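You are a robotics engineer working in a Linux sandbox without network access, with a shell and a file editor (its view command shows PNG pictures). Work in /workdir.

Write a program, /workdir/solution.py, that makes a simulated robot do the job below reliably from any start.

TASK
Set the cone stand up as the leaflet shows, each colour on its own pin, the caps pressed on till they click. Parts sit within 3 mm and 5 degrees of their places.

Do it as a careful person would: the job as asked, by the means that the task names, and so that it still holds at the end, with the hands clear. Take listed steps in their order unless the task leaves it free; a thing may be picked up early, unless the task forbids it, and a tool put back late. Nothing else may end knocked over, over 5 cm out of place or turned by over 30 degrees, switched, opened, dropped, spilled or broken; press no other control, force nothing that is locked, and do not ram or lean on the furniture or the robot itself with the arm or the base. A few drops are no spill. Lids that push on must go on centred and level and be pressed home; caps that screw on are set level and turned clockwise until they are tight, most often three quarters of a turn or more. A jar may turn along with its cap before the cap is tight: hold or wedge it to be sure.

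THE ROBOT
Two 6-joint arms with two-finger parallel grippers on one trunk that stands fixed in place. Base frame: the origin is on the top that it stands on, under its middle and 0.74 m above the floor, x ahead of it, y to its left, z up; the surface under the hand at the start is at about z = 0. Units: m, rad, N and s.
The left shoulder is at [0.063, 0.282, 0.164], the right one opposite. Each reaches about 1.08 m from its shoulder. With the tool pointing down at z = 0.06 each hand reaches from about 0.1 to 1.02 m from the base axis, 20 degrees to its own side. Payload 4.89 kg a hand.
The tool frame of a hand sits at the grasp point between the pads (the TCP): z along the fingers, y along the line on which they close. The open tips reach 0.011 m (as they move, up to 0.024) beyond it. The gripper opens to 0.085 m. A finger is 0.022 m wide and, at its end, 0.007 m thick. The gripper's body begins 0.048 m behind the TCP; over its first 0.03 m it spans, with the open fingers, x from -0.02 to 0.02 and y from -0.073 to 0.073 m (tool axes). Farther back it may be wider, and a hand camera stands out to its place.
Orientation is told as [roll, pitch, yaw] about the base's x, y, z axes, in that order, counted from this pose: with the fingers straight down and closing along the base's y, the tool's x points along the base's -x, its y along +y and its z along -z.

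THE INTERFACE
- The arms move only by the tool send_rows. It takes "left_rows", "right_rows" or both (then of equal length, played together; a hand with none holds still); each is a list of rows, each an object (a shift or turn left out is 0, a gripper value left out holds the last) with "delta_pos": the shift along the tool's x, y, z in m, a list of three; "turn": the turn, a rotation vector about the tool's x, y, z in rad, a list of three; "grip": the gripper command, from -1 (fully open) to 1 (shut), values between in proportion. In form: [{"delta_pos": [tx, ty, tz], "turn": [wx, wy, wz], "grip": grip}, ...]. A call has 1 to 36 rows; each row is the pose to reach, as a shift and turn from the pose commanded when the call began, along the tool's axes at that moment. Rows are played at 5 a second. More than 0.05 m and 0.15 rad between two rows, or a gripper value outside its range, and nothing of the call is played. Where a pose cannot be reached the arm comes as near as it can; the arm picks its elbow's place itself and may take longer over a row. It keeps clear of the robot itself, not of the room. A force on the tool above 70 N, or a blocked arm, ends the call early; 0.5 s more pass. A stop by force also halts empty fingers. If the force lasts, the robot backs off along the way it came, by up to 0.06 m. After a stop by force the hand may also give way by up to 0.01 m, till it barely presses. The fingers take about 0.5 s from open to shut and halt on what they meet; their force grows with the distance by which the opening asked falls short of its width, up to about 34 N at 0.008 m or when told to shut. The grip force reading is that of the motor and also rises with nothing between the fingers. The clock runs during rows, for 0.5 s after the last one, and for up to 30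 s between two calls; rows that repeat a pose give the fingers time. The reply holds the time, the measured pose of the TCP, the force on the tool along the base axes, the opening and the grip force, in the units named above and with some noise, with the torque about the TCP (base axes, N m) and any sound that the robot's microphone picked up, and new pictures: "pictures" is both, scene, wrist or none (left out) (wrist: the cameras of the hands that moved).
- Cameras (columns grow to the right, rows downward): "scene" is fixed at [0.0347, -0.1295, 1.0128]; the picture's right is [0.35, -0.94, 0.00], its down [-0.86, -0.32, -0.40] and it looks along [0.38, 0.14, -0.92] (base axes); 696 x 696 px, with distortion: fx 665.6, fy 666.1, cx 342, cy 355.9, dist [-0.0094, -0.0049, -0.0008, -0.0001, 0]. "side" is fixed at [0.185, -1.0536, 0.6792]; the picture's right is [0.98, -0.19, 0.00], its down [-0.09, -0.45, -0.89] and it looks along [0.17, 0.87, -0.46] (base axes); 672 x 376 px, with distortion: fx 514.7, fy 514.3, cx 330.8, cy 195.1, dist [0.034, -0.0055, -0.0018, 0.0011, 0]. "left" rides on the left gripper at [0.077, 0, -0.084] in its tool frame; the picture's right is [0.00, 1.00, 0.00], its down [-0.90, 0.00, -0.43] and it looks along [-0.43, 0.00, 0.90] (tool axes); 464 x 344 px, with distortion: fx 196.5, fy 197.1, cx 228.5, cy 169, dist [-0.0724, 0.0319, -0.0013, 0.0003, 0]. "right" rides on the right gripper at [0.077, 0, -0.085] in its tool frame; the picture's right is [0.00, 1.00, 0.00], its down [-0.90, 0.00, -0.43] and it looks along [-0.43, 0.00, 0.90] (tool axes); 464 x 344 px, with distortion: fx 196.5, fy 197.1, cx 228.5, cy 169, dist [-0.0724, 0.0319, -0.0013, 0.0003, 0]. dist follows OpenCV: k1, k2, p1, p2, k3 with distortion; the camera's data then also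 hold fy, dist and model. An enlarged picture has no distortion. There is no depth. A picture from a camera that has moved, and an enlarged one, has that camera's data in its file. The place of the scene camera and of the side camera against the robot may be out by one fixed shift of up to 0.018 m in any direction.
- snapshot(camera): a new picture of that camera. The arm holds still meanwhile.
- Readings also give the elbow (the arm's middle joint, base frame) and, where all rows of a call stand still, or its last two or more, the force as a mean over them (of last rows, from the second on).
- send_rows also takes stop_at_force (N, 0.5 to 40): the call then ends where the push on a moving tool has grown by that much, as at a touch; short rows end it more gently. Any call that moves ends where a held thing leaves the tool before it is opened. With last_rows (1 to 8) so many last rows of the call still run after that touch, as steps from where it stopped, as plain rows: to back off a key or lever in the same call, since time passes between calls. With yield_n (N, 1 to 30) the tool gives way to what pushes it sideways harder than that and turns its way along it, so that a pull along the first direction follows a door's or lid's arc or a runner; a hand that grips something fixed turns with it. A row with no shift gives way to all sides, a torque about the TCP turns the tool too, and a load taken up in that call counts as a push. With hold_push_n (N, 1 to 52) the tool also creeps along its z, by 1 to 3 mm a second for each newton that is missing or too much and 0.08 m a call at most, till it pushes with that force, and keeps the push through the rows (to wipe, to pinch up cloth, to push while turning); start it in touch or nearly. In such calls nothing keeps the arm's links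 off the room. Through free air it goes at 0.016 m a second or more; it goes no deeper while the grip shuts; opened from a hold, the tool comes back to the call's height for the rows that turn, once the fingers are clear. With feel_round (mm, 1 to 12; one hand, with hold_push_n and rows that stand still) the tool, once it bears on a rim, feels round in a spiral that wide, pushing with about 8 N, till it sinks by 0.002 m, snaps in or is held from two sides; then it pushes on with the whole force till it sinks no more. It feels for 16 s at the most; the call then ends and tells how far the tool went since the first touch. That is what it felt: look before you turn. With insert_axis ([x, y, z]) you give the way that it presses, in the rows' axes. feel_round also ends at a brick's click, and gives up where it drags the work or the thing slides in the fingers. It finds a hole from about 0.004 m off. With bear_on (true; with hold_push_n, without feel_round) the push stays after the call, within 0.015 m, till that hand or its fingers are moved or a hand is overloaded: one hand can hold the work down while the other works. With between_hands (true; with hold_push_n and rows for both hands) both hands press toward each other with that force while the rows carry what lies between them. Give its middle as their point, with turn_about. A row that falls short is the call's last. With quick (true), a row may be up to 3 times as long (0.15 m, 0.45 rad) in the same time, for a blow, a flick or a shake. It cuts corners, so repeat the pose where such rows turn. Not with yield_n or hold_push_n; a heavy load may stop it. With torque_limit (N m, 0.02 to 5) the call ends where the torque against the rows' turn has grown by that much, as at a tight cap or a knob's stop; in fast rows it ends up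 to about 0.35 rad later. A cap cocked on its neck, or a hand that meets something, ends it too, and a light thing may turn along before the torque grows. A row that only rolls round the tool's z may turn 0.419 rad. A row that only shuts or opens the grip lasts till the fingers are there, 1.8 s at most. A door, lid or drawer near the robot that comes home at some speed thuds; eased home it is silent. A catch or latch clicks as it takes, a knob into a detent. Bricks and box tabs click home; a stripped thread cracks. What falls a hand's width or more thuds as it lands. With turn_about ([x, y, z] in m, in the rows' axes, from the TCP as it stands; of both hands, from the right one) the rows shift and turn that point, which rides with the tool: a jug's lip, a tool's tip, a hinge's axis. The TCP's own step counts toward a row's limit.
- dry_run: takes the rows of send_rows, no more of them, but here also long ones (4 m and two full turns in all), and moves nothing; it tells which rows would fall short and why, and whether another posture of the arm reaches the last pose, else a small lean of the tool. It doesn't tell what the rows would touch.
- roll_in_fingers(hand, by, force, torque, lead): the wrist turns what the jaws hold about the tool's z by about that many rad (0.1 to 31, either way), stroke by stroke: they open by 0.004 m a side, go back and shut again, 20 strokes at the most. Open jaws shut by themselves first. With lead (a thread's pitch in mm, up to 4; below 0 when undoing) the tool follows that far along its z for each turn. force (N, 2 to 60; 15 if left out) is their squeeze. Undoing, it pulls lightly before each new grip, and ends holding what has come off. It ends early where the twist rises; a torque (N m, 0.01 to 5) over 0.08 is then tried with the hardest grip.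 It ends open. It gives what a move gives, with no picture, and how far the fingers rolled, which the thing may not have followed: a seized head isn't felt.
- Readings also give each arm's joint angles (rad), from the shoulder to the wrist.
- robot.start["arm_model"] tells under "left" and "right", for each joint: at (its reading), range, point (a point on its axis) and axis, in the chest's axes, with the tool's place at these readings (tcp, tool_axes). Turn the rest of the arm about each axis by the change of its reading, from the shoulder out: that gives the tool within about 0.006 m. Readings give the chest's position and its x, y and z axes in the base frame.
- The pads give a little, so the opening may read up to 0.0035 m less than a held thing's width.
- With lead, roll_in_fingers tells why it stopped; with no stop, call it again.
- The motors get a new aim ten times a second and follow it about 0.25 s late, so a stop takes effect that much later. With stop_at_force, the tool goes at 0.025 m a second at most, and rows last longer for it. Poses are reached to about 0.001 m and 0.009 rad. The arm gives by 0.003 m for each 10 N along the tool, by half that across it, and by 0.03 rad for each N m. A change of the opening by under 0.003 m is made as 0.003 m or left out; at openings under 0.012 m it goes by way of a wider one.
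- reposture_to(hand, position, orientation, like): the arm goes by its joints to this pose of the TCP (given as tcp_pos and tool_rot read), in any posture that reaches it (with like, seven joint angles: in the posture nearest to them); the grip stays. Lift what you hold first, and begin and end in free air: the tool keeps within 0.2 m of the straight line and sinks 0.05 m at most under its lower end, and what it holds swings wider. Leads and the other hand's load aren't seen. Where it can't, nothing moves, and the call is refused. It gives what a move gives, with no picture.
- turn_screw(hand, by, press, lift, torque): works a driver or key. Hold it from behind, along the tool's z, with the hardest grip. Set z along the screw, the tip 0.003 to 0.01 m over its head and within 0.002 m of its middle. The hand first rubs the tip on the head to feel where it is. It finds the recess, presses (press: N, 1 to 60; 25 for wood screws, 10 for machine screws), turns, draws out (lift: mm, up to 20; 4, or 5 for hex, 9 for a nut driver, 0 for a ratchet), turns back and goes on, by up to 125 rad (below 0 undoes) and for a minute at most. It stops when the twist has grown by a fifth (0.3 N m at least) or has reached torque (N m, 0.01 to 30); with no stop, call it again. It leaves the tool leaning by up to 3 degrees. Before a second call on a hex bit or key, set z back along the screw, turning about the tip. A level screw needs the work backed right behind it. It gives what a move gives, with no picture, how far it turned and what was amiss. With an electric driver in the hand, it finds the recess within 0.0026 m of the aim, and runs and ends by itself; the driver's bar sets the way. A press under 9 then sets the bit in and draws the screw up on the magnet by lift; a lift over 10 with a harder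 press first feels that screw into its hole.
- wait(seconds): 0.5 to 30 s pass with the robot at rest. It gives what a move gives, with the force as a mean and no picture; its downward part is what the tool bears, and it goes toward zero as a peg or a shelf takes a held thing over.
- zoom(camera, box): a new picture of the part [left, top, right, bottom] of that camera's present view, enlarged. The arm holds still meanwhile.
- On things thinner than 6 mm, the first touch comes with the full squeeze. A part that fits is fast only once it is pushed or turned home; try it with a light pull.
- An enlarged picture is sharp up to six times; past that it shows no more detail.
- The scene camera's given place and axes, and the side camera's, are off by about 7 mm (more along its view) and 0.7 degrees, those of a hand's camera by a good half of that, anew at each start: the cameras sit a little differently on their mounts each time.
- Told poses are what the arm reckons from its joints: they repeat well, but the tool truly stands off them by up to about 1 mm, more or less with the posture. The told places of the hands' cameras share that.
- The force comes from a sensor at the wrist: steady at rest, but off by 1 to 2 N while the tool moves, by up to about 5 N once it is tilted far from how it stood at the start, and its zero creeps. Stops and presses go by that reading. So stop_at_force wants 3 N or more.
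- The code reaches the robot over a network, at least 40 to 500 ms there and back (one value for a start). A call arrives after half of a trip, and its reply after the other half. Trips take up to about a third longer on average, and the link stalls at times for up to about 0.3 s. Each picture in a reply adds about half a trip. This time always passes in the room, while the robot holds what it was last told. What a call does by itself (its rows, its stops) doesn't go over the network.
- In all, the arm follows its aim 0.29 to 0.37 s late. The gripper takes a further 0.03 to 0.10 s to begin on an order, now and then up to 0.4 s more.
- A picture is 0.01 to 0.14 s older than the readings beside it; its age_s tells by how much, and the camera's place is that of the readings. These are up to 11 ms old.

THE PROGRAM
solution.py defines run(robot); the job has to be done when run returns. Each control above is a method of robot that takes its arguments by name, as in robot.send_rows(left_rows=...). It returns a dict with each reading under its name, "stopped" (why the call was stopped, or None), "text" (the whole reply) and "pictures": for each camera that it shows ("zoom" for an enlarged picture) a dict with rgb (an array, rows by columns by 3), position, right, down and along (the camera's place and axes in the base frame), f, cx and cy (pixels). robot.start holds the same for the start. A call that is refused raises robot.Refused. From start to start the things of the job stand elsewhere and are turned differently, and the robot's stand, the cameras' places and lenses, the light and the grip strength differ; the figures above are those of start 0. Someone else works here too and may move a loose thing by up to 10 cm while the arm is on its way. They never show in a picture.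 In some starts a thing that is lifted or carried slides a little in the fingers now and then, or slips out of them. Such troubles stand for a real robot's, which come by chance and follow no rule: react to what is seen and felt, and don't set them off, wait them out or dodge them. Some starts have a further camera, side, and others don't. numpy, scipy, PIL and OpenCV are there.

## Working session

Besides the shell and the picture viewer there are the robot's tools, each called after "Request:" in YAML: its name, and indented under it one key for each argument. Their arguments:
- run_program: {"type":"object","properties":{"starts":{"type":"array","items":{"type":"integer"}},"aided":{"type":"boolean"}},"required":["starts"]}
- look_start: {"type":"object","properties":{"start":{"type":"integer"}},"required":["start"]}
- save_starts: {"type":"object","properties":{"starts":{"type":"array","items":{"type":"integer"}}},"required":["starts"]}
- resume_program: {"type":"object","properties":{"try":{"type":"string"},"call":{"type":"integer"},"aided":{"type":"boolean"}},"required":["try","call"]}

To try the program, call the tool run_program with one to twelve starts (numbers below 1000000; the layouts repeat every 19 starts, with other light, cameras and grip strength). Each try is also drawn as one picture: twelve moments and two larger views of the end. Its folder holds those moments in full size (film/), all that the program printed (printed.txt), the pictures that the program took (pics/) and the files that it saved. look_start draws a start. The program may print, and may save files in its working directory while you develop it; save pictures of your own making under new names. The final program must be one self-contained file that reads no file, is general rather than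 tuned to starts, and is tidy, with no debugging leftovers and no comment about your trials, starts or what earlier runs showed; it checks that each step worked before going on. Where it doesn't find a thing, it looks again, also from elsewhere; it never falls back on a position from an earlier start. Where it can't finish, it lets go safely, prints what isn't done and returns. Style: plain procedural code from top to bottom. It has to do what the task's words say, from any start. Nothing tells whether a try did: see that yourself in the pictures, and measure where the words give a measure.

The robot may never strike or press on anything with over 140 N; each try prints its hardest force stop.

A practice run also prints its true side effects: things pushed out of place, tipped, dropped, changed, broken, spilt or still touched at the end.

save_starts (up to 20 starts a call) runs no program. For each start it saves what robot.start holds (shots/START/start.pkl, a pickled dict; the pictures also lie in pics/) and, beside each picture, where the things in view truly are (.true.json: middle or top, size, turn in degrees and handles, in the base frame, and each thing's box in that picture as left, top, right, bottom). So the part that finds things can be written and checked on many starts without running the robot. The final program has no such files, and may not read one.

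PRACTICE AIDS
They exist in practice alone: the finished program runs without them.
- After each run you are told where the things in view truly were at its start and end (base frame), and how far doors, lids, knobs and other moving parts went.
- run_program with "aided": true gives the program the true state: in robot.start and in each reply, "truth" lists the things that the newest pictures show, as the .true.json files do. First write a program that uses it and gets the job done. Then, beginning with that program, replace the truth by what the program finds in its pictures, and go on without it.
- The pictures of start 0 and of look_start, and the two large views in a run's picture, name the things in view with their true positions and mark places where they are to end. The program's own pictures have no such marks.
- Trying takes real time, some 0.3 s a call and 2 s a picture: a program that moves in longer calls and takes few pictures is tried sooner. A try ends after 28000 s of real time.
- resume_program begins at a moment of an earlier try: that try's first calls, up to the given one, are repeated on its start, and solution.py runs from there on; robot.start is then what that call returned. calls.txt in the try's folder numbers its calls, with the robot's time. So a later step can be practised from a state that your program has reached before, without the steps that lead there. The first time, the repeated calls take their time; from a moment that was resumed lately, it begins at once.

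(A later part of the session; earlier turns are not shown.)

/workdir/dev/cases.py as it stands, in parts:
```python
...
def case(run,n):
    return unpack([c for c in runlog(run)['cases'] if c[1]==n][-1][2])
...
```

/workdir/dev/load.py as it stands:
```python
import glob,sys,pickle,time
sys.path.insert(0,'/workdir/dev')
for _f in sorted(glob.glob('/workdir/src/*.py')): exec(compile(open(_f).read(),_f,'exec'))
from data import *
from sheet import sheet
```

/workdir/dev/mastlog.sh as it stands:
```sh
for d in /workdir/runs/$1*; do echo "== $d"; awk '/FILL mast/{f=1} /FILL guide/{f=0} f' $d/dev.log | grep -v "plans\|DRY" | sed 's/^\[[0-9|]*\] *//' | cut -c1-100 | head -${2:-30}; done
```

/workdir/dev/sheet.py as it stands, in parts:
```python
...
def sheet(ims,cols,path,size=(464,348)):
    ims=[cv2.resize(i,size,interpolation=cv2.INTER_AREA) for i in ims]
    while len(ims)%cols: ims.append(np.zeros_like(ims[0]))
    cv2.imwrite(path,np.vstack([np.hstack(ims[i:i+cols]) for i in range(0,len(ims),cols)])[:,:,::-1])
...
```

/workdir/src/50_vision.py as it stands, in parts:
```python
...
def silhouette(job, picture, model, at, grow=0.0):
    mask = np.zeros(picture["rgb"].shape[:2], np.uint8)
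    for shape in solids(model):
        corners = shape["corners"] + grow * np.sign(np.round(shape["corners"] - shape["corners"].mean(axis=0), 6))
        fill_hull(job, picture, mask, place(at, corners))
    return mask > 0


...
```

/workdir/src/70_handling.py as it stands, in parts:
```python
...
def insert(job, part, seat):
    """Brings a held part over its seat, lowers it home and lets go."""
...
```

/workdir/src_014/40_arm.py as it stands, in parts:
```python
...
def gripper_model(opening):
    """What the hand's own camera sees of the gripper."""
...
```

Request:
run_program:
  starts: [58,59,60,61,62,63]

```text
start 58: the program ran to its end; ended at 1160 s after 712 calls; force stops 0; side effects: none; picture: runs/018_start58/film.png
truly, at the start (base frame, m): stand base middle [0.363, 0.001, 0.073], turned -91.0 degrees; cone holder middle [0.385, 0.209, 0.021], turned -57.0 degrees; red thread cone middle [0.552, -0.125, 0.057], turned 151.0 degrees; cone holder middle [0.181, 0.211, 0.021], turned -105.0 degrees; teal thread cone middle [0.104, 0.022, 0.057], turned -175.0 degrees; cone holder middle [0.48, 0.002, 0.021], turned -166.0 degrees; yellow thread cone middle [0.238, -0.227, 0.057], turned -135.0 degrees; square mast middle [0.231, -0.014, 0.006], turned 69.0 degrees; thread guide middle [0.377, 0.395, 0.022], turned -107.0 degrees; cone cap middle [0.028, -0.236, 0.007], turned 105.0 degrees; cone cap middle [0.127, 0.13, 0.007], turned -166.0 degrees; cone cap middle [0.344, -0.409, 0.007], turned -19.0 degrees; leaflet middle [0.585, 0.31, 0.133], turned -90.0 degrees; press spindle middle [0.348, -0.5, 0.069], turned -90.0 degrees; press frame middle [0.358, -0.66, 0.073], turned -90.0 degrees
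truly, at the end (base frame, m): stand base middle [0.363, 0.001, 0.073], turned -91.0 degrees; cone holder middle [0.346, 0.083, 0.039], turned -100.0 degrees; red thread cone middle [0.346, 0.082, 0.079], turned -72.0 degrees; cone holder middle [0.346, 0.001, 0.039], turned 52.0 degrees; teal thread cone middle [0.346, 0.0, 0.079], turned 78.0 degrees; cone holder middle [0.344, -0.081, 0.039], turned 96.0 degrees; yellow thread cone middle [0.343, -0.081, 0.079], turned -60.0 degrees; square mast middle [0.407, 0.001, 0.143], turned 179.0 degrees; thread guide middle [0.407, 0.0, 0.265], turned 90.0 degrees; cone cap middle [0.345, 0.001, 0.142], turned 127.0 degrees; cone cap middle [0.347, 0.083, 0.142], turned -127.0 degrees; cone cap middle [0.344, -0.081, 0.142], turned -71.0 degrees; leaflet middle [0.585, 0.31, 0.133], turned -90.0 degrees; press spindle middle [0.348, -0.5, 0.069], turned -90.0 degrees
the red cone slipped out of the right hand; trying again
test drop; trying again
The cone stand is set up.

start 59: the program ran to its end; ended at 1116 s after 691 calls; force stops 0; side effects: none; picture: runs/018_start59/film.png
truly, at the start (base frame, m): stand base middle [0.362, 0.012, 0.073], turned -81.0 degrees; cone holder middle [0.291, 0.341, 0.021], turned -123.0 degrees; red thread cone middle [0.4, -0.195, 0.057], turned -157.0 degrees; cone holder middle [0.383, 0.312, 0.021], turned -5.0 degrees; teal thread cone middle [0.605, -0.218, 0.057], turned 8.0 degrees; cone holder middle [0.173, 0.09, 0.021], turned 163.0 degrees; yellow thread cone middle [0.526, -0.071, 0.057], turned -43.0 degrees; square mast middle [0.248, 0.045, 0.006], turned 56.0 degrees; thread guide middle [0.471, 0.256, 0.022], turned -95.0 degrees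; cone cap middle [0.207, -0.239, 0.007], turned 65.0 degrees; cone cap middle [0.303, -0.378, 0.007], turned -26.0 degrees; cone cap middle [0.465, -0.29, 0.007], turned 91.0 degrees; leaflet middle [0.615, 0.267, 0.133], turned -88.0 degrees; press spindle middle [0.398, -0.5, 0.069], turned -90.0 degrees
truly, at the end (base frame, m): stand base middle [0.362, 0.012, 0.073], turned -81.0 degrees; cone holder middle [0.344, 0.01, 0.039], turned -93.0 degrees; red thread cone middle [0.332, 0.092, 0.079], turned -154.0 degrees; cone holder middle [0.331, 0.091, 0.039], turned 81.0 degrees; teal thread cone middle [0.344, 0.01, 0.079], turned -38.0 degrees; cone holder middle [0.356, -0.072, 0.039], turned 172.0 degrees; yellow thread cone middle [0.356, -0.071, 0.079], turned -90.0 degrees; square mast middle [0.405, 0.019, 0.143], turned -81.0 degrees; thread guide middle [0.405, 0.019, 0.265], turned 99.0 degrees; cone cap middle [0.344, 0.009, 0.142], turned 93.0 degrees; cone cap middle [0.331, 0.09, 0.142], turned -20.0 degrees; cone cap middle [0.357, -0.072, 0.142], turned 53.0 degrees; leaflet middle [0.615, 0.267, 0.133], turned -88.0 degrees; press spindle middle [0.398, -0.5, 0.069], turned -90.0 degrees
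test drop; trying again
The cone stand is set up.

start 60: the program ran to its end; ended at 965 s after 703 calls; force stops 0; side effects: none; picture: runs/018_start60/film.png
truly, at the start (base frame, m): stand base middle [0.403, -0.04, 0.073], turned -90.0 degrees; cone holder middle [0.181, -0.019, 0.021], turned 162.0 degrees; red thread cone middle [0.551, -0.141, 0.057], turned 13.0 degrees; cone holder middle [0.335, 0.189, 0.021], turned 64.0 degrees; teal thread cone middle [0.164, 0.11, 0.057], turned -157.0 degrees; cone holder middle [0.585, -0.039, 0.021], turned -155.0 degrees; yellow thread cone middle [0.329, -0.375, 0.057], turned 51.0 degrees; square mast middle [0.249, 0.055, 0.006], turned 60.0 degrees; thread guide middle [0.301, 0.306, 0.022], turned 26.0 degrees; cone cap middle [0.421, -0.358, 0.007], turned 105.0 degrees; cone cap middle [0.117, -0.216, 0.007], turned 79.0 degrees; cone cap middle [0.301, -0.199, 0.007], turned 22.0 degrees; press spindle middle [0.398, -0.55, 0.069], turned -90.0 degrees; leaflet middle [0.598, 0.238, 0.133], turned -87.0 degrees; punch die middle [0.288, -0.505, 0.015], turned -90.0 degrees; cup die middle [0.288, -0.58, 0.01], turned -90.0 degrees
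truly, at the end (base frame, m): stand base middle [0.403, -0.04, 0.073], turned -90.0 degrees; red thread cone middle [0.384, 0.043, 0.079], turned -84.0 degrees; cone holder middle [0.385, 0.043, 0.039], turned 82.0 degrees; teal thread cone middle [0.384, -0.042, 0.079], turned -168.0 degrees; cone holder middle [0.386, -0.122, 0.039], turned -108.0 degrees; yellow thread cone middle [0.386, -0.12, 0.079], turned -83.0 degrees; square mast middle [0.447, -0.04, 0.143], turned -90.0 degrees; thread guide middle [0.447, -0.04, 0.265], turned 90.0 degrees; cone cap middle [0.385, -0.122, 0.142], turned -123.0 degrees; cone cap middle [0.385, 0.042, 0.142], turned -70.0 degrees; cone cap middle [0.385, -0.04, 0.142], turned -91.0 degrees; press spindle middle [0.398, -0.55, 0.069], turned -90.0 degrees; leaflet middle [0.598, 0.238, 0.133], turned -87.0 degrees
test drop; trying again
The cone stand is set up.

start 61: the program ran to its end; ended at 948 s after 665 calls; force stops 0; side effects: none; picture: runs/018_start61/film.png
truly, at the start (base frame, m): stand base middle [0.353, 0.06, 0.073], turned -90.0 degrees; cone holder middle [0.168, 0.313, 0.021], turned -170.0 degrees; red thread cone middle [0.13, -0.241, 0.057], turned -11.0 degrees; cone holder middle [0.108, -0.034, 0.021], turned -92.0 degrees; teal thread cone middle [0.328, -0.318, 0.057], turned -172.0 degrees; cone holder middle [0.554, 0.046, 0.021], turned 63.0 degrees; yellow thread cone middle [0.406, -0.178, 0.057], turned 143.0 degrees; square mast middle [0.198, 0.138, 0.006], turned 50.0 degrees; thread guide middle [0.342, 0.25, 0.022], turned 19.0 degrees; cone cap middle [0.219, -0.094, 0.007], turned -133.0 degrees; cone cap middle [0.323, -0.171, 0.007], turned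 46.0 degrees; cone cap middle [0.482, 0.003, 0.007], turned -22.0 degrees; press spindle middle [0.348, -0.45, 0.069], turned -90.0 degrees; punch die middle [0.238, -0.405, 0.015], turned -90.0 degrees; leaflet middle [0.585, 0.36, 0.133], turned -90.0 degrees; cup die middle [0.238, -0.48, 0.01], turned -90.0 degrees
truly, at the end (base frame, m): stand base middle [0.353, 0.06, 0.073], turned -90.0 degrees; cone holder middle [0.335, 0.142, 0.039], turned -73.0 degrees; red thread cone middle [0.335, 0.141, 0.079], turned -98.0 degrees; cone holder middle [0.335, 0.06, 0.039], turned 97.0 degrees; teal thread cone middle [0.335, 0.06, 0.079], turned -97.0 degrees; cone holder middle [0.335, -0.022, 0.039], turned 93.0 degrees; yellow thread cone middle [0.334, -0.02, 0.079], turned 119.0 degrees; square mast middle [0.397, 0.06, 0.143], turned -180.0 degrees; thread guide middle [0.397, 0.06, 0.265], turned 90.0 degrees; cone cap middle [0.335, 0.06, 0.142], turned 145.0 degrees; cone cap middle [0.335, 0.142, 0.142], turned 14.0 degrees; cone cap middle [0.335, -0.022, 0.142], turned 52.0 degrees; leaflet middle [0.585, 0.36, 0.133], turned -90.0 degrees; press spindle middle [0.348, -0.45, 0.069], turned -90.0 degrees
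test drop; trying again
The cone stand is set up.

start 62: the program ran to its end; ended at 1403 s after 868 calls; force stops 0; side effects: none; picture: runs/018_start62/film.png
truly, at the start (base frame, m): stand base middle [0.454, -0.078, 0.073], turned 9.0 degrees; cone holder middle [0.34, 0.12, 0.021], turned 173.0 degrees; red thread cone middle [0.472, -0.385, 0.057], turned -18.0 degrees; cone holder middle [0.377, 0.233, 0.021], turned -12.0 degrees; teal thread cone middle [0.14, -0.205, 0.057], turned 134.0 degrees; cone holder middle [0.248, 0.225, 0.021], turned 66.0 degrees; yellow thread cone middle [0.281, -0.265, 0.057], turned -115.0 degrees; square mast middle [0.223, 0.032, 0.006], turned 39.0 degrees; thread guide middle [0.473, 0.138, 0.022], turned -85.0 degrees; cone cap middle [0.377, -0.238, 0.007], turned -81.0 degrees; cone cap middle [0.448, -0.232, 0.007], turned -109.0 degrees; cone cap middle [0.567, -0.232, 0.007], turned -60.0 degrees; leaflet middle [0.614, 0.31, 0.133], turned -91.0 degrees; press spindle middle [0.398, -0.55, 0.069], turned -90.0 degrees; press frame middle [0.408, -0.71, 0.073], turned -90.0 degrees
truly, at the end (base frame, m): stand base middle [0.454, -0.078, 0.073], turned 9.0 degrees; cone holder middle [0.376, -0.107, 0.039], turned -163.0 degrees; red thread cone middle [0.376, -0.107, 0.079], turned 10.0 degrees; cone holder middle [0.457, -0.096, 0.039], turned 22.0 degrees; teal thread cone middle [0.456, -0.095, 0.079], turned -36.0 degrees; cone holder middle [0.538, -0.083, 0.039], turned 131.0 degrees; yellow thread cone middle [0.537, -0.083, 0.079], turned -68.0 degrees; square mast middle [0.447, -0.034, 0.143], turned -81.0 degrees; thread guide middle [0.448, -0.034, 0.265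], turned -171.0 degrees; cone cap middle [0.538, -0.083, 0.142], turned -28.0 degrees; cone cap middle [0.376, -0.108, 0.142], turned 24.0 degrees; cone cap middle [0.457, -0.096, 0.142], turned 153.0 degrees; press spindle middle [0.398, -0.55, 0.069], turned -90.0 degrees; leaflet middle [0.614, 0.31, 0.133], turned -91.0 degrees
the holder slipped out of the left hand; trying again
the red cone has slid in the fingers; trying again
the cap slipped out of the left hand; trying again
the mast cannot be made out in the fingers; trying again
test drop; trying again
the mast cannot be made out in the fingers; trying again
the guide slipped out of the left hand; trying again
test drop; trying again
the base had to be looked for; trying again
The cone stand is set up.

start 63: the program ran to its end; ended at 1223 s after 958 calls; force stops 0; side effects: none; picture: runs/018_start63/film.png
truly, at the start (base frame, m): stand base middle [0.317, 0.009, 0.073], turned -177.0 degrees; cone holder middle [0.057, 0.128, 0.021], turned 4.0 degrees; red thread cone middle [0.265, -0.257, 0.057], turned 161.0 degrees; cone holder middle [0.222, 0.355, 0.021], turned -136.0 degrees; teal thread cone middle [0.462, -0.135, 0.057], turned -76.0 degrees; cone holder middle [0.215, 0.145, 0.021], turned -130.0 degrees; yellow thread cone middle [0.072, -0.095, 0.057], turned -169.0 degrees; square mast middle [0.143, 0.138, 0.006], turned 54.0 degrees; thread guide middle [0.349, 0.256, 0.022], turned -100.0 degrees; cone cap middle [0.169, -0.151, 0.007], turned -17.0 degrees; cone cap middle [0.109, -0.291, 0.007], turned 3.0 degrees; cone cap middle [0.171, -0.276, 0.007], turned 19.0 degrees; leaflet middle [0.518, 0.396, 0.133], turned -93.0 degrees; press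 spindle middle [0.298, -0.45, 0.069], turned -90.0 degrees
truly, at the end (base frame, m): stand base middle [0.317, 0.009, 0.073], turned -177.0 degrees; cone holder middle [0.235, 0.024, 0.039], turned 111.0 degrees; red thread cone middle [0.398, 0.032, 0.079], turned -132.0 degrees; cone holder middle [0.317, 0.027, 0.039], turned 30.0 degrees; teal thread cone middle [0.316, 0.027, 0.079], turned -114.0 degrees; cone holder middle [0.399, 0.032, 0.039], turned -176.0 degrees; yellow thread cone middle [0.234, 0.023, 0.079], turned 120.0 degrees; square mast middle [0.32, -0.035, 0.143], turned 93.0 degrees; thread guide middle [0.319, -0.035, 0.265], turned -176.0 degrees; cone cap middle [0.398, 0.031, 0.142], turned -16.0 degrees; cone cap middle [0.316, 0.027, 0.142], turned 95.0 degrees; cone cap middle [0.235, 0.023, 0.142], turned 140.0 degrees; leaflet middle [0.518, 0.396, 0.133], turned -93.0 degrees; press spindle middle [0.298, -0.45, 0.069], turned -90.0 degrees
test drop; trying again
the base had to be looked for; trying again
test drop; trying again
the guide does not go in; trying again
The cone stand is set up.
```

```bash
cd /workdir && bash dev/mastlog.sh 018_start62 70 | grep -v "^down\|search" | cut -c1-80 | head -48; for s in 62 63; do echo == $s; awk '/FILL guide/{f=1} f' runs/018_start$s/dev.log | sed 's/^\[[0-9|]*\] *//' | cut -c1-110 | grep -v "guide\* [01]\|DRY" | head -62; done;  grep -B3 "base had to" runs/018_start63/dev.log | cut -c1-110
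```

```text
== /workdir/runs/018_start62
FILL mast pale [ 0. 44.] real 497s
m#108 mast 1.00/1 [ 0.3 -0.6 -0.1] [0 0 0] 
m#109 mast 0.96/1 [-0.4 -0.6 -0.1] [0 0 2] 
m#110 mast* 0.61/13 [-0.8 -0.1  0.8] [ 4 -9 -5] 
swing [ 0.4  1.3 -0.5]
m#113 mast* 0.54/7 [ 0.4 -0.  -0.4] [ 4  4 -4] 
SETBACK in measure_load the mast cannot be made out in the fingers
SET DOWN mast
reply None thud [-2.2, -1.7, 0.6] [0.229, 0.0465, 0.2203] 0.0176
DROPPED mast [225.6  34.4 201.1]
LOSE mast [225.6  34.4 200.8]
SETBACK in travel test drop
m#121 mast 1.00/1 [ 0.9 -0.2 -0.1] [ 0  0 11] 
m#122 mast 0.94/1 [ 0.2 -0.4 -0.1] [0 0 1] 
m#123 mast* 0.54/13 [-0.4 -0.7  0.6] [ 4 -6 -3] 
swing [ 0.3  1.  -0.2]
m#126 mast* 0.55/7 [ 0.3  0.1 -0.5] [ 5  4 -2] 
SETBACK in measure_load the mast cannot be made out in the fingers
SET DOWN mast
LOSE mast [274.5 100.1   5.8]
m#134 mast 1.00/1 [0.7 0.7 0.1] [0 0 2] 
m#135 mast 1.00/1 [ 0.2 -0.1  0.2] [0 0 1] 
m#136 mast* 0.96/1 [-0.6 -0.7  0.6] [ 3 -6 -5] 
swing [ 0.4  0.2 -0.2]
m#139 mast* 0.96/1 [ 0.3  0.  -0.3] [-1  4 -1] 
m#142 mast* 0.90/1 [ 0.  1. -0.] [ 1  0 -1] 
swing [-0.1  0.9 -2.4]
m#145 mast* 0.97/1 [ 0.4 -0.  -0.4] [-1  4 -1] 
m#148 base 1.00/1 [-0.9 -0.2 -0.6] [0 0 5] 
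m#149 base 0.85/1 [0.4 0.9 0.2] [ 0  3 -7] 
m#151 mast* 1.00/1 [ 0.1 -0.1 -0.1] [1 1 2] 
swing [ 0.  -0.2  0.4]
m#154 mast* 1.00/1 [ 0.3 -0.  -0.4] [1 4 1] 
m#157 mast 0.97/1 [-1.1  0.7  0. ] [5 5 2] B[-1.  44.9 18. ]
m#158 base 0.98/1 [ 0.1 -1.4 -0.6] [1 1 3] 
== 62
FILL guide pale [ 0. 44.] real 631s
plans [474.9 138.   15.8] ['1.05 left 0 True']
m#159 guide 1.00/1 [-0.7  1.3 -0.3] [0 0 6] 
m#160 guide 1.00/1 [-0.3 -0.2 -0.1] [ 0  0 -2] 
reply stopped in row 4 (left hand): the held thing left the tool; the commanded pose is now the  None [-1.0, -
LOSE guide [474.4 138.9 115.5]
SETBACK in play the guide slipped out of the left hand
search #161 guide [457.8 145.5  12.6] up -0.03
search #163 guide [457.9 146.2  12.8] up -0.03
plans [457.9 146.2  12.8] ['2.63 left 2 True']
m#166 guide 0.95/1 [ 0.3  0.2 -0.2] [ 1 -1 -3] 
m#167 guide 0.95/1 [ 0.4 -0.1 -0.2] [ 1 -1  0] 
DROPPED guide [457.8 146.3 113. ]
LOSE guide [458.1 146.2 112.7]
SETBACK in glide test drop
search #168 guide [447.  149.   13.2] up -0.09
search #170 guide [446.8 149.3  13.2] up -0.09
plans [446.8 149.3  13.2] ['2.56 left 5 True']
m#173 guide 0.81/1 [ 0.3 -0.1  0.1] [ 0  0 -2] 
m#174 guide 0.68/13 [ 0.1 -0.  -0.1] [ 0  0 -2] 
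m#178 mast 0.93/1 [ 0.5  1.1 -0.4] [ 0 -2  5] B[-0.1 47.3 18.1]
down 21.9 stop=False F=[2.5, -3.0, -1.6] B[  0.4  46.7 272.5]
down 10.4 stop=False F=[1.9, -3.3, -1.4] B[  0.7  45.9 261.6]
down 12.5 stop=False F=[2.7, -3.4, -1.9] B[  0.7  45.7 249.4]
down 15.3 stop=True F=[1.7, -3.6, -0.2] B[  0.4  46.  243.8]
m#181 guide 0.97/1 [0.2 0.9 0.3] [-13   0   5] B[  0.3  44.8 243.3]
m#182 base 0.00/13 [0. 0. 0.] [0 0 0] 
search #183 base [456.7 -78.2  28.3] up 1.00
SETBACK in insert the base had to be looked for
END real 750s
== 63
FILL guide pale [ 0. 44.] real 422s
plans [348.9 256.2  15.6] ['0.59 left 0 True']
m#142 guide 1.00/1 [ 0.9  0.3 -0.2] [ 0  0 -4] 
m#143 guide 1.00/1 [-0.3  0.  -0.2] [0 0 0] 
reply None thud [-0.5, 0.2, -0.4] [0.3493, 0.2567, 0.2203] 0.0304
DROPPED guide [350.2 256.5 195.1]
LOSE guide [350.3 256.5 195.1]
SETBACK in travel test drop
search #145 guide [348.2 256.3  15.3] up 1.00
search #147 guide [348.3 257.   15.1] up 1.00
plans [348.3 257.   15.1] ['0.63 left 0 True']
m#150 guide 1.00/1 [-0.1 -0.1 -0. ] [0 0 0] 
m#151 guide 1.00/1 [-0.   0.   0.1] [0 0 0] 
m#154 mast 0.98/1 [ 0.2  0.6 -0.5] [ 3 -3 -3] B[-0.1 43.3 17.7]
down 20.6 stop=False F=[-0.7, 0.3, -0.7] B[ -0.   43.1 271.6]
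down 10.0 stop=False F=[-0.5, 0.2, -0.4] B[  0.1  42.5 261.6]
down 12.9 stop=False F=[-0.5, -0.1, -0.3] B[  0.4  42.7 248.6]
down 14.9 stop=True F=[-0.7, -0.1, 0.3] B[  0.4  42.8 241.9]
m#157 guide 0.97/1 [ 0.6  0.5 -3.9] [-2 10 -1] B[ -0.6  43.5 239.1]
m#158 base 1.00/1 [0.2 0.4 0. ] [ 0  0 -2] 
plans [321.5 -34.7 254.1] ['0.78 right 1 True']
m#159 guide 0.95/1 [ 1.7  0.2 -0.1] [0 0 2] B[ -2.2  43.7 239. ]
m#160 guide 0.89/1 [2.3 0.3 0.2] [0 0 0] B[ -4.5  43.5 239.2]
m#163 mast 0.95/1 [-1.  -0.2 -0. ] [-2  1 19] B[ 0.8 43.4 17.7]
down 21.3 stop=False F=[0.3, -0.8, 0.2] B[  0.8  42.2 271.5]
down 10.5 stop=True F=[0.1, 0.1, 1.0] B[  0.1  42.6 266.6]
down 3.9 stop=False F=[0.3, -0.8, 0.3] B[  1.1  43.2 270.8]
down 9.2 stop=True F=[0.1, -0.5, 1.2] B[  0.3  42.2 266.4]
down 3.9 stop=False F=[0.0, -0.5, -0.2] B[ -0.2  42.3 271.4]
down 9.8 stop=True F=[0.0, -0.4, 1.8] B[ -0.1  42.7 266.5]
down 4.2 stop=False F=[0.6, -0.3, 0.6] B[  1.6  42.9 271.7]
down 9.8 stop=True F=[0.6, 0.0, 1.2] B[  2.3  42.9 266.8]
down 3.1 stop=False F=[-0.2, -0.5, 0.0] B[  0.9  42.4 271.5]
down 10.0 stop=True F=[0.1, -0.5, 1.7] B[  1.2  41.2 266.9]
down 4.1 stop=False F=[0.2, -0.4, -0.1] B[  1.   43.7 271.7]
down 10.1 stop=True F=[0.1, -0.2, 1.5] B[  1.1  43.6 266.7]
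down 4.1 stop=False F=[-0.3, -0.2, 0.2] B[ -1.   42.6 271.3]
down 10.3 stop=True F=[0.4, -0.4, 0.7] B[ -1.5  42.8 266.9]
down 3.6 stop=False F=[0.1, -0.3, 0.2] B[  3.7  43.  272. ]
down 10.4 stop=True F=[0.1, -0.6, 1.5] B[  2.5  42.2 267. ]
SETBACK in insert the guide does not go in
SET DOWN guide
down 60.0 stop=False F=[-0.4, -0.3, 0.4] B[-91.9 189.2  24.6]
down 28.0 stop=True F=[-0.7, 0.2, 1.1] B[-91.6 189.6   1.1]
LOSE guide [ 424.1 -175.2   15.1]
search #173 guide [ 413.4 -175.1   15.5] up 1.00
search #175 guide [ 413.5 -175.1   15.6] up 1.00
plans [ 413.5 -175.1   15.6] ['0.74 right 20 True']
m#178 guide 1.00/1 [ 0.3 -0.1  0.1] [ 0  0 -1] 
m#179 guide 1.00/1 [-0.2  0.2  0.2] [0 0 1] 
m#182 mast 0.96/1 [ 0.   0.6 -1.2] [2 0 8] B[ 0.8 42.8 16.4]
down 23.0 stop=False F=[-1.0, 0.2, 0.6] B[  0.6  42.2 270.5]
down 10.4 stop=False F=[-0.6, -0.1, 0.5] B[  0.6  43.5 260. ]
down 12.6 stop=False F=[-1.1, -0.4, 0.2] B[  0.8  43.5 247.5]
down 15.1 stop=True F=[-1.2, 0.1, 1.9] B[  0.5  43.5 242.5]
m#185 guide 1.00/1 [-1.4  0.3 -2.6] [-3  5 18] B[  1.4  43.7 240.4]
m#186 base 1.00/1 [-0.9  0.4  0.3] [ 0  0 -1] 
plans [319.6 -34.7 255.5] ['1.14 right 20 True']
m#187 guide 0.97/1 [ 0.4  0.1 -0.2] [0 0 0] B[  0.  44. 240.]
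m#188 guide 0.99/1 [-0.9 -0.1 -0. ] [0 0 0] B[  0.9  44.  240. ]
m#191 mast 0.93/1 [ 1.1 -0.8 -0.6] [ 0  1 -2] B[-0.3 43.7 15.8]
down 22.5 stop=False F=[-1.2, 0.3, 0.7] B[ -0.4  43.8 269.7]
[544|729]   m#107 mast* 0.96/1 [ 0.3 -0.  -0.5] [1 5 0] 
[545|729]   m#110 base 0.00/13 [0. 0. 0.] [0 0 0] 
[554|744]   search #111 base [317.4   9.2  28.9] up 1.00
[554|744] SETBACK in insert the base had to be looked for
```

```bash
cd /workdir && python3 - <<'EOF'
import pickle,cv2,sys
sys.path.insert(0,'dev'); from sheet import sheet
ims=[]
for run,idx in (('018_start62',(110,112,136)),('018_start63',(153,157,159,160,162,166))):
    L=pickle.load(open(f'runs/{run}/log.pkl','rb')); ims+=[cv2.imdecode(L['shots'][i],1)[:,:,::-1] for i in idx]
sheet(ims,3,'view/a.png',(464,348))
EOF
grep "m#1[56][0-9] guide\*" runs/018_start63/dev.log | cut -c1-90
```

```text
[670|884]   m#152 guide* 1.00/1 [0.1 0.7 0. ] [ 0  7 -1] 
[674|889]   m#153 guide* 0.96/1 [-0.2 -0.6  0.8] [  0 -15   2] 
[685|897]   m#156 guide* 1.00/1 [-0.1  0.1  0.3] [ 0 -5 -1] 
[721|948]   m#161 guide* 0.84/1 [ 0.3 -0.2 -1.6] [-1 23  7] 
[724|950]   m#162 guide* 0.96/1 [-0.  -0.1 -0.5] [ 0  0 -3] 
[735|958]   m#165 guide* 0.82/1 [-0.   0.  -0.2] [0 0 1] 
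[749|975]   m#166 guide* 0.84/1 [-0.1  0.1  0.1] [ 0 -1  1] 
[763|990]   m#167 guide* 0.86/1 [-0.1  0.3 -0.2] [ 0 -2  0] 
[777|1005]   m#168 guide* 0.85/1 [ 0.1 -0.4 -0.1] [0 0 0] 
[791|1020]   m#169 guide* 0.85/1 [-0.4  0.  -0.1] [ 0 -4 -1] 
```

View /workdir/view/a.png

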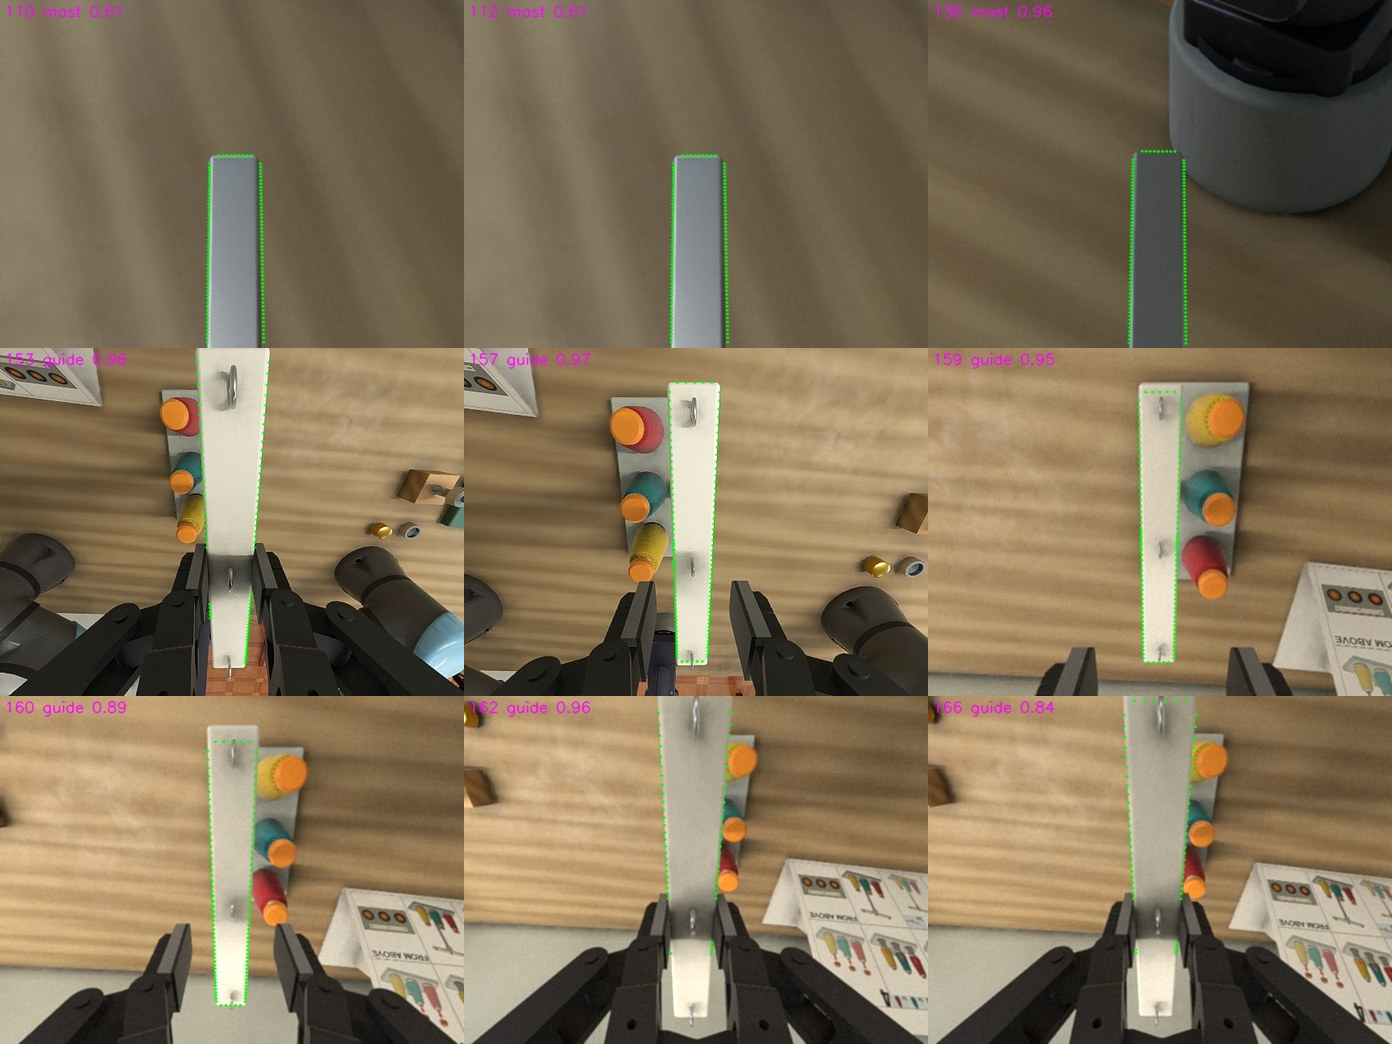

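```bash
cd /workdir && cat > dev/v_grip.py <<'EOF'
exec(open('/workdir/dev/cases.py').read())
ims=[]
for arg in sys.argv[1:]:
    run,n=arg.split(':'); job,part,pics,a=case(run,int(n)); p=pics[0]
    im=np.ascontiguousarray((255*(p['rgb']/255)**0.55).astype(np.uint8))
    op=2*p['screens'][0][0][1]['corners'][:,1].__abs__().min()
    m=silhouette(job,p,gripper_model(op),p['screens'][0][1]).astype(np.uint8)
    cv2.drawContours(im,cv2.findContours(m,cv2.RETR_LIST,cv2.CHAIN_APPROX_NONE)[0],-1,(0,255,0),1); ims.append(im)
sheet(ims,3,'/workdir/view/a.png',(464,348))
EOF
python3 dev/v_grip.py 018_start63:162 018_start63:160 018_start63:145; grep -h -B1 "has slid" runs/01[4-8]*/dev.log | grep -v "mast\|SETB\|^--\|stretch" | cut -c1-100
```

```text
[233|346]   m#36 cone* 0.87/9 [ 0.3 -0.1  7.1] [-1  3  0] 
[187|262]   m#24 holder* 0.91/1 [-3.6  2.9  4.2] [-34 -74 -29] 
[252|404]   m#40 cone* 0.82/2 [ 2.3 -0.   6.6] [-3 10  2] 
```

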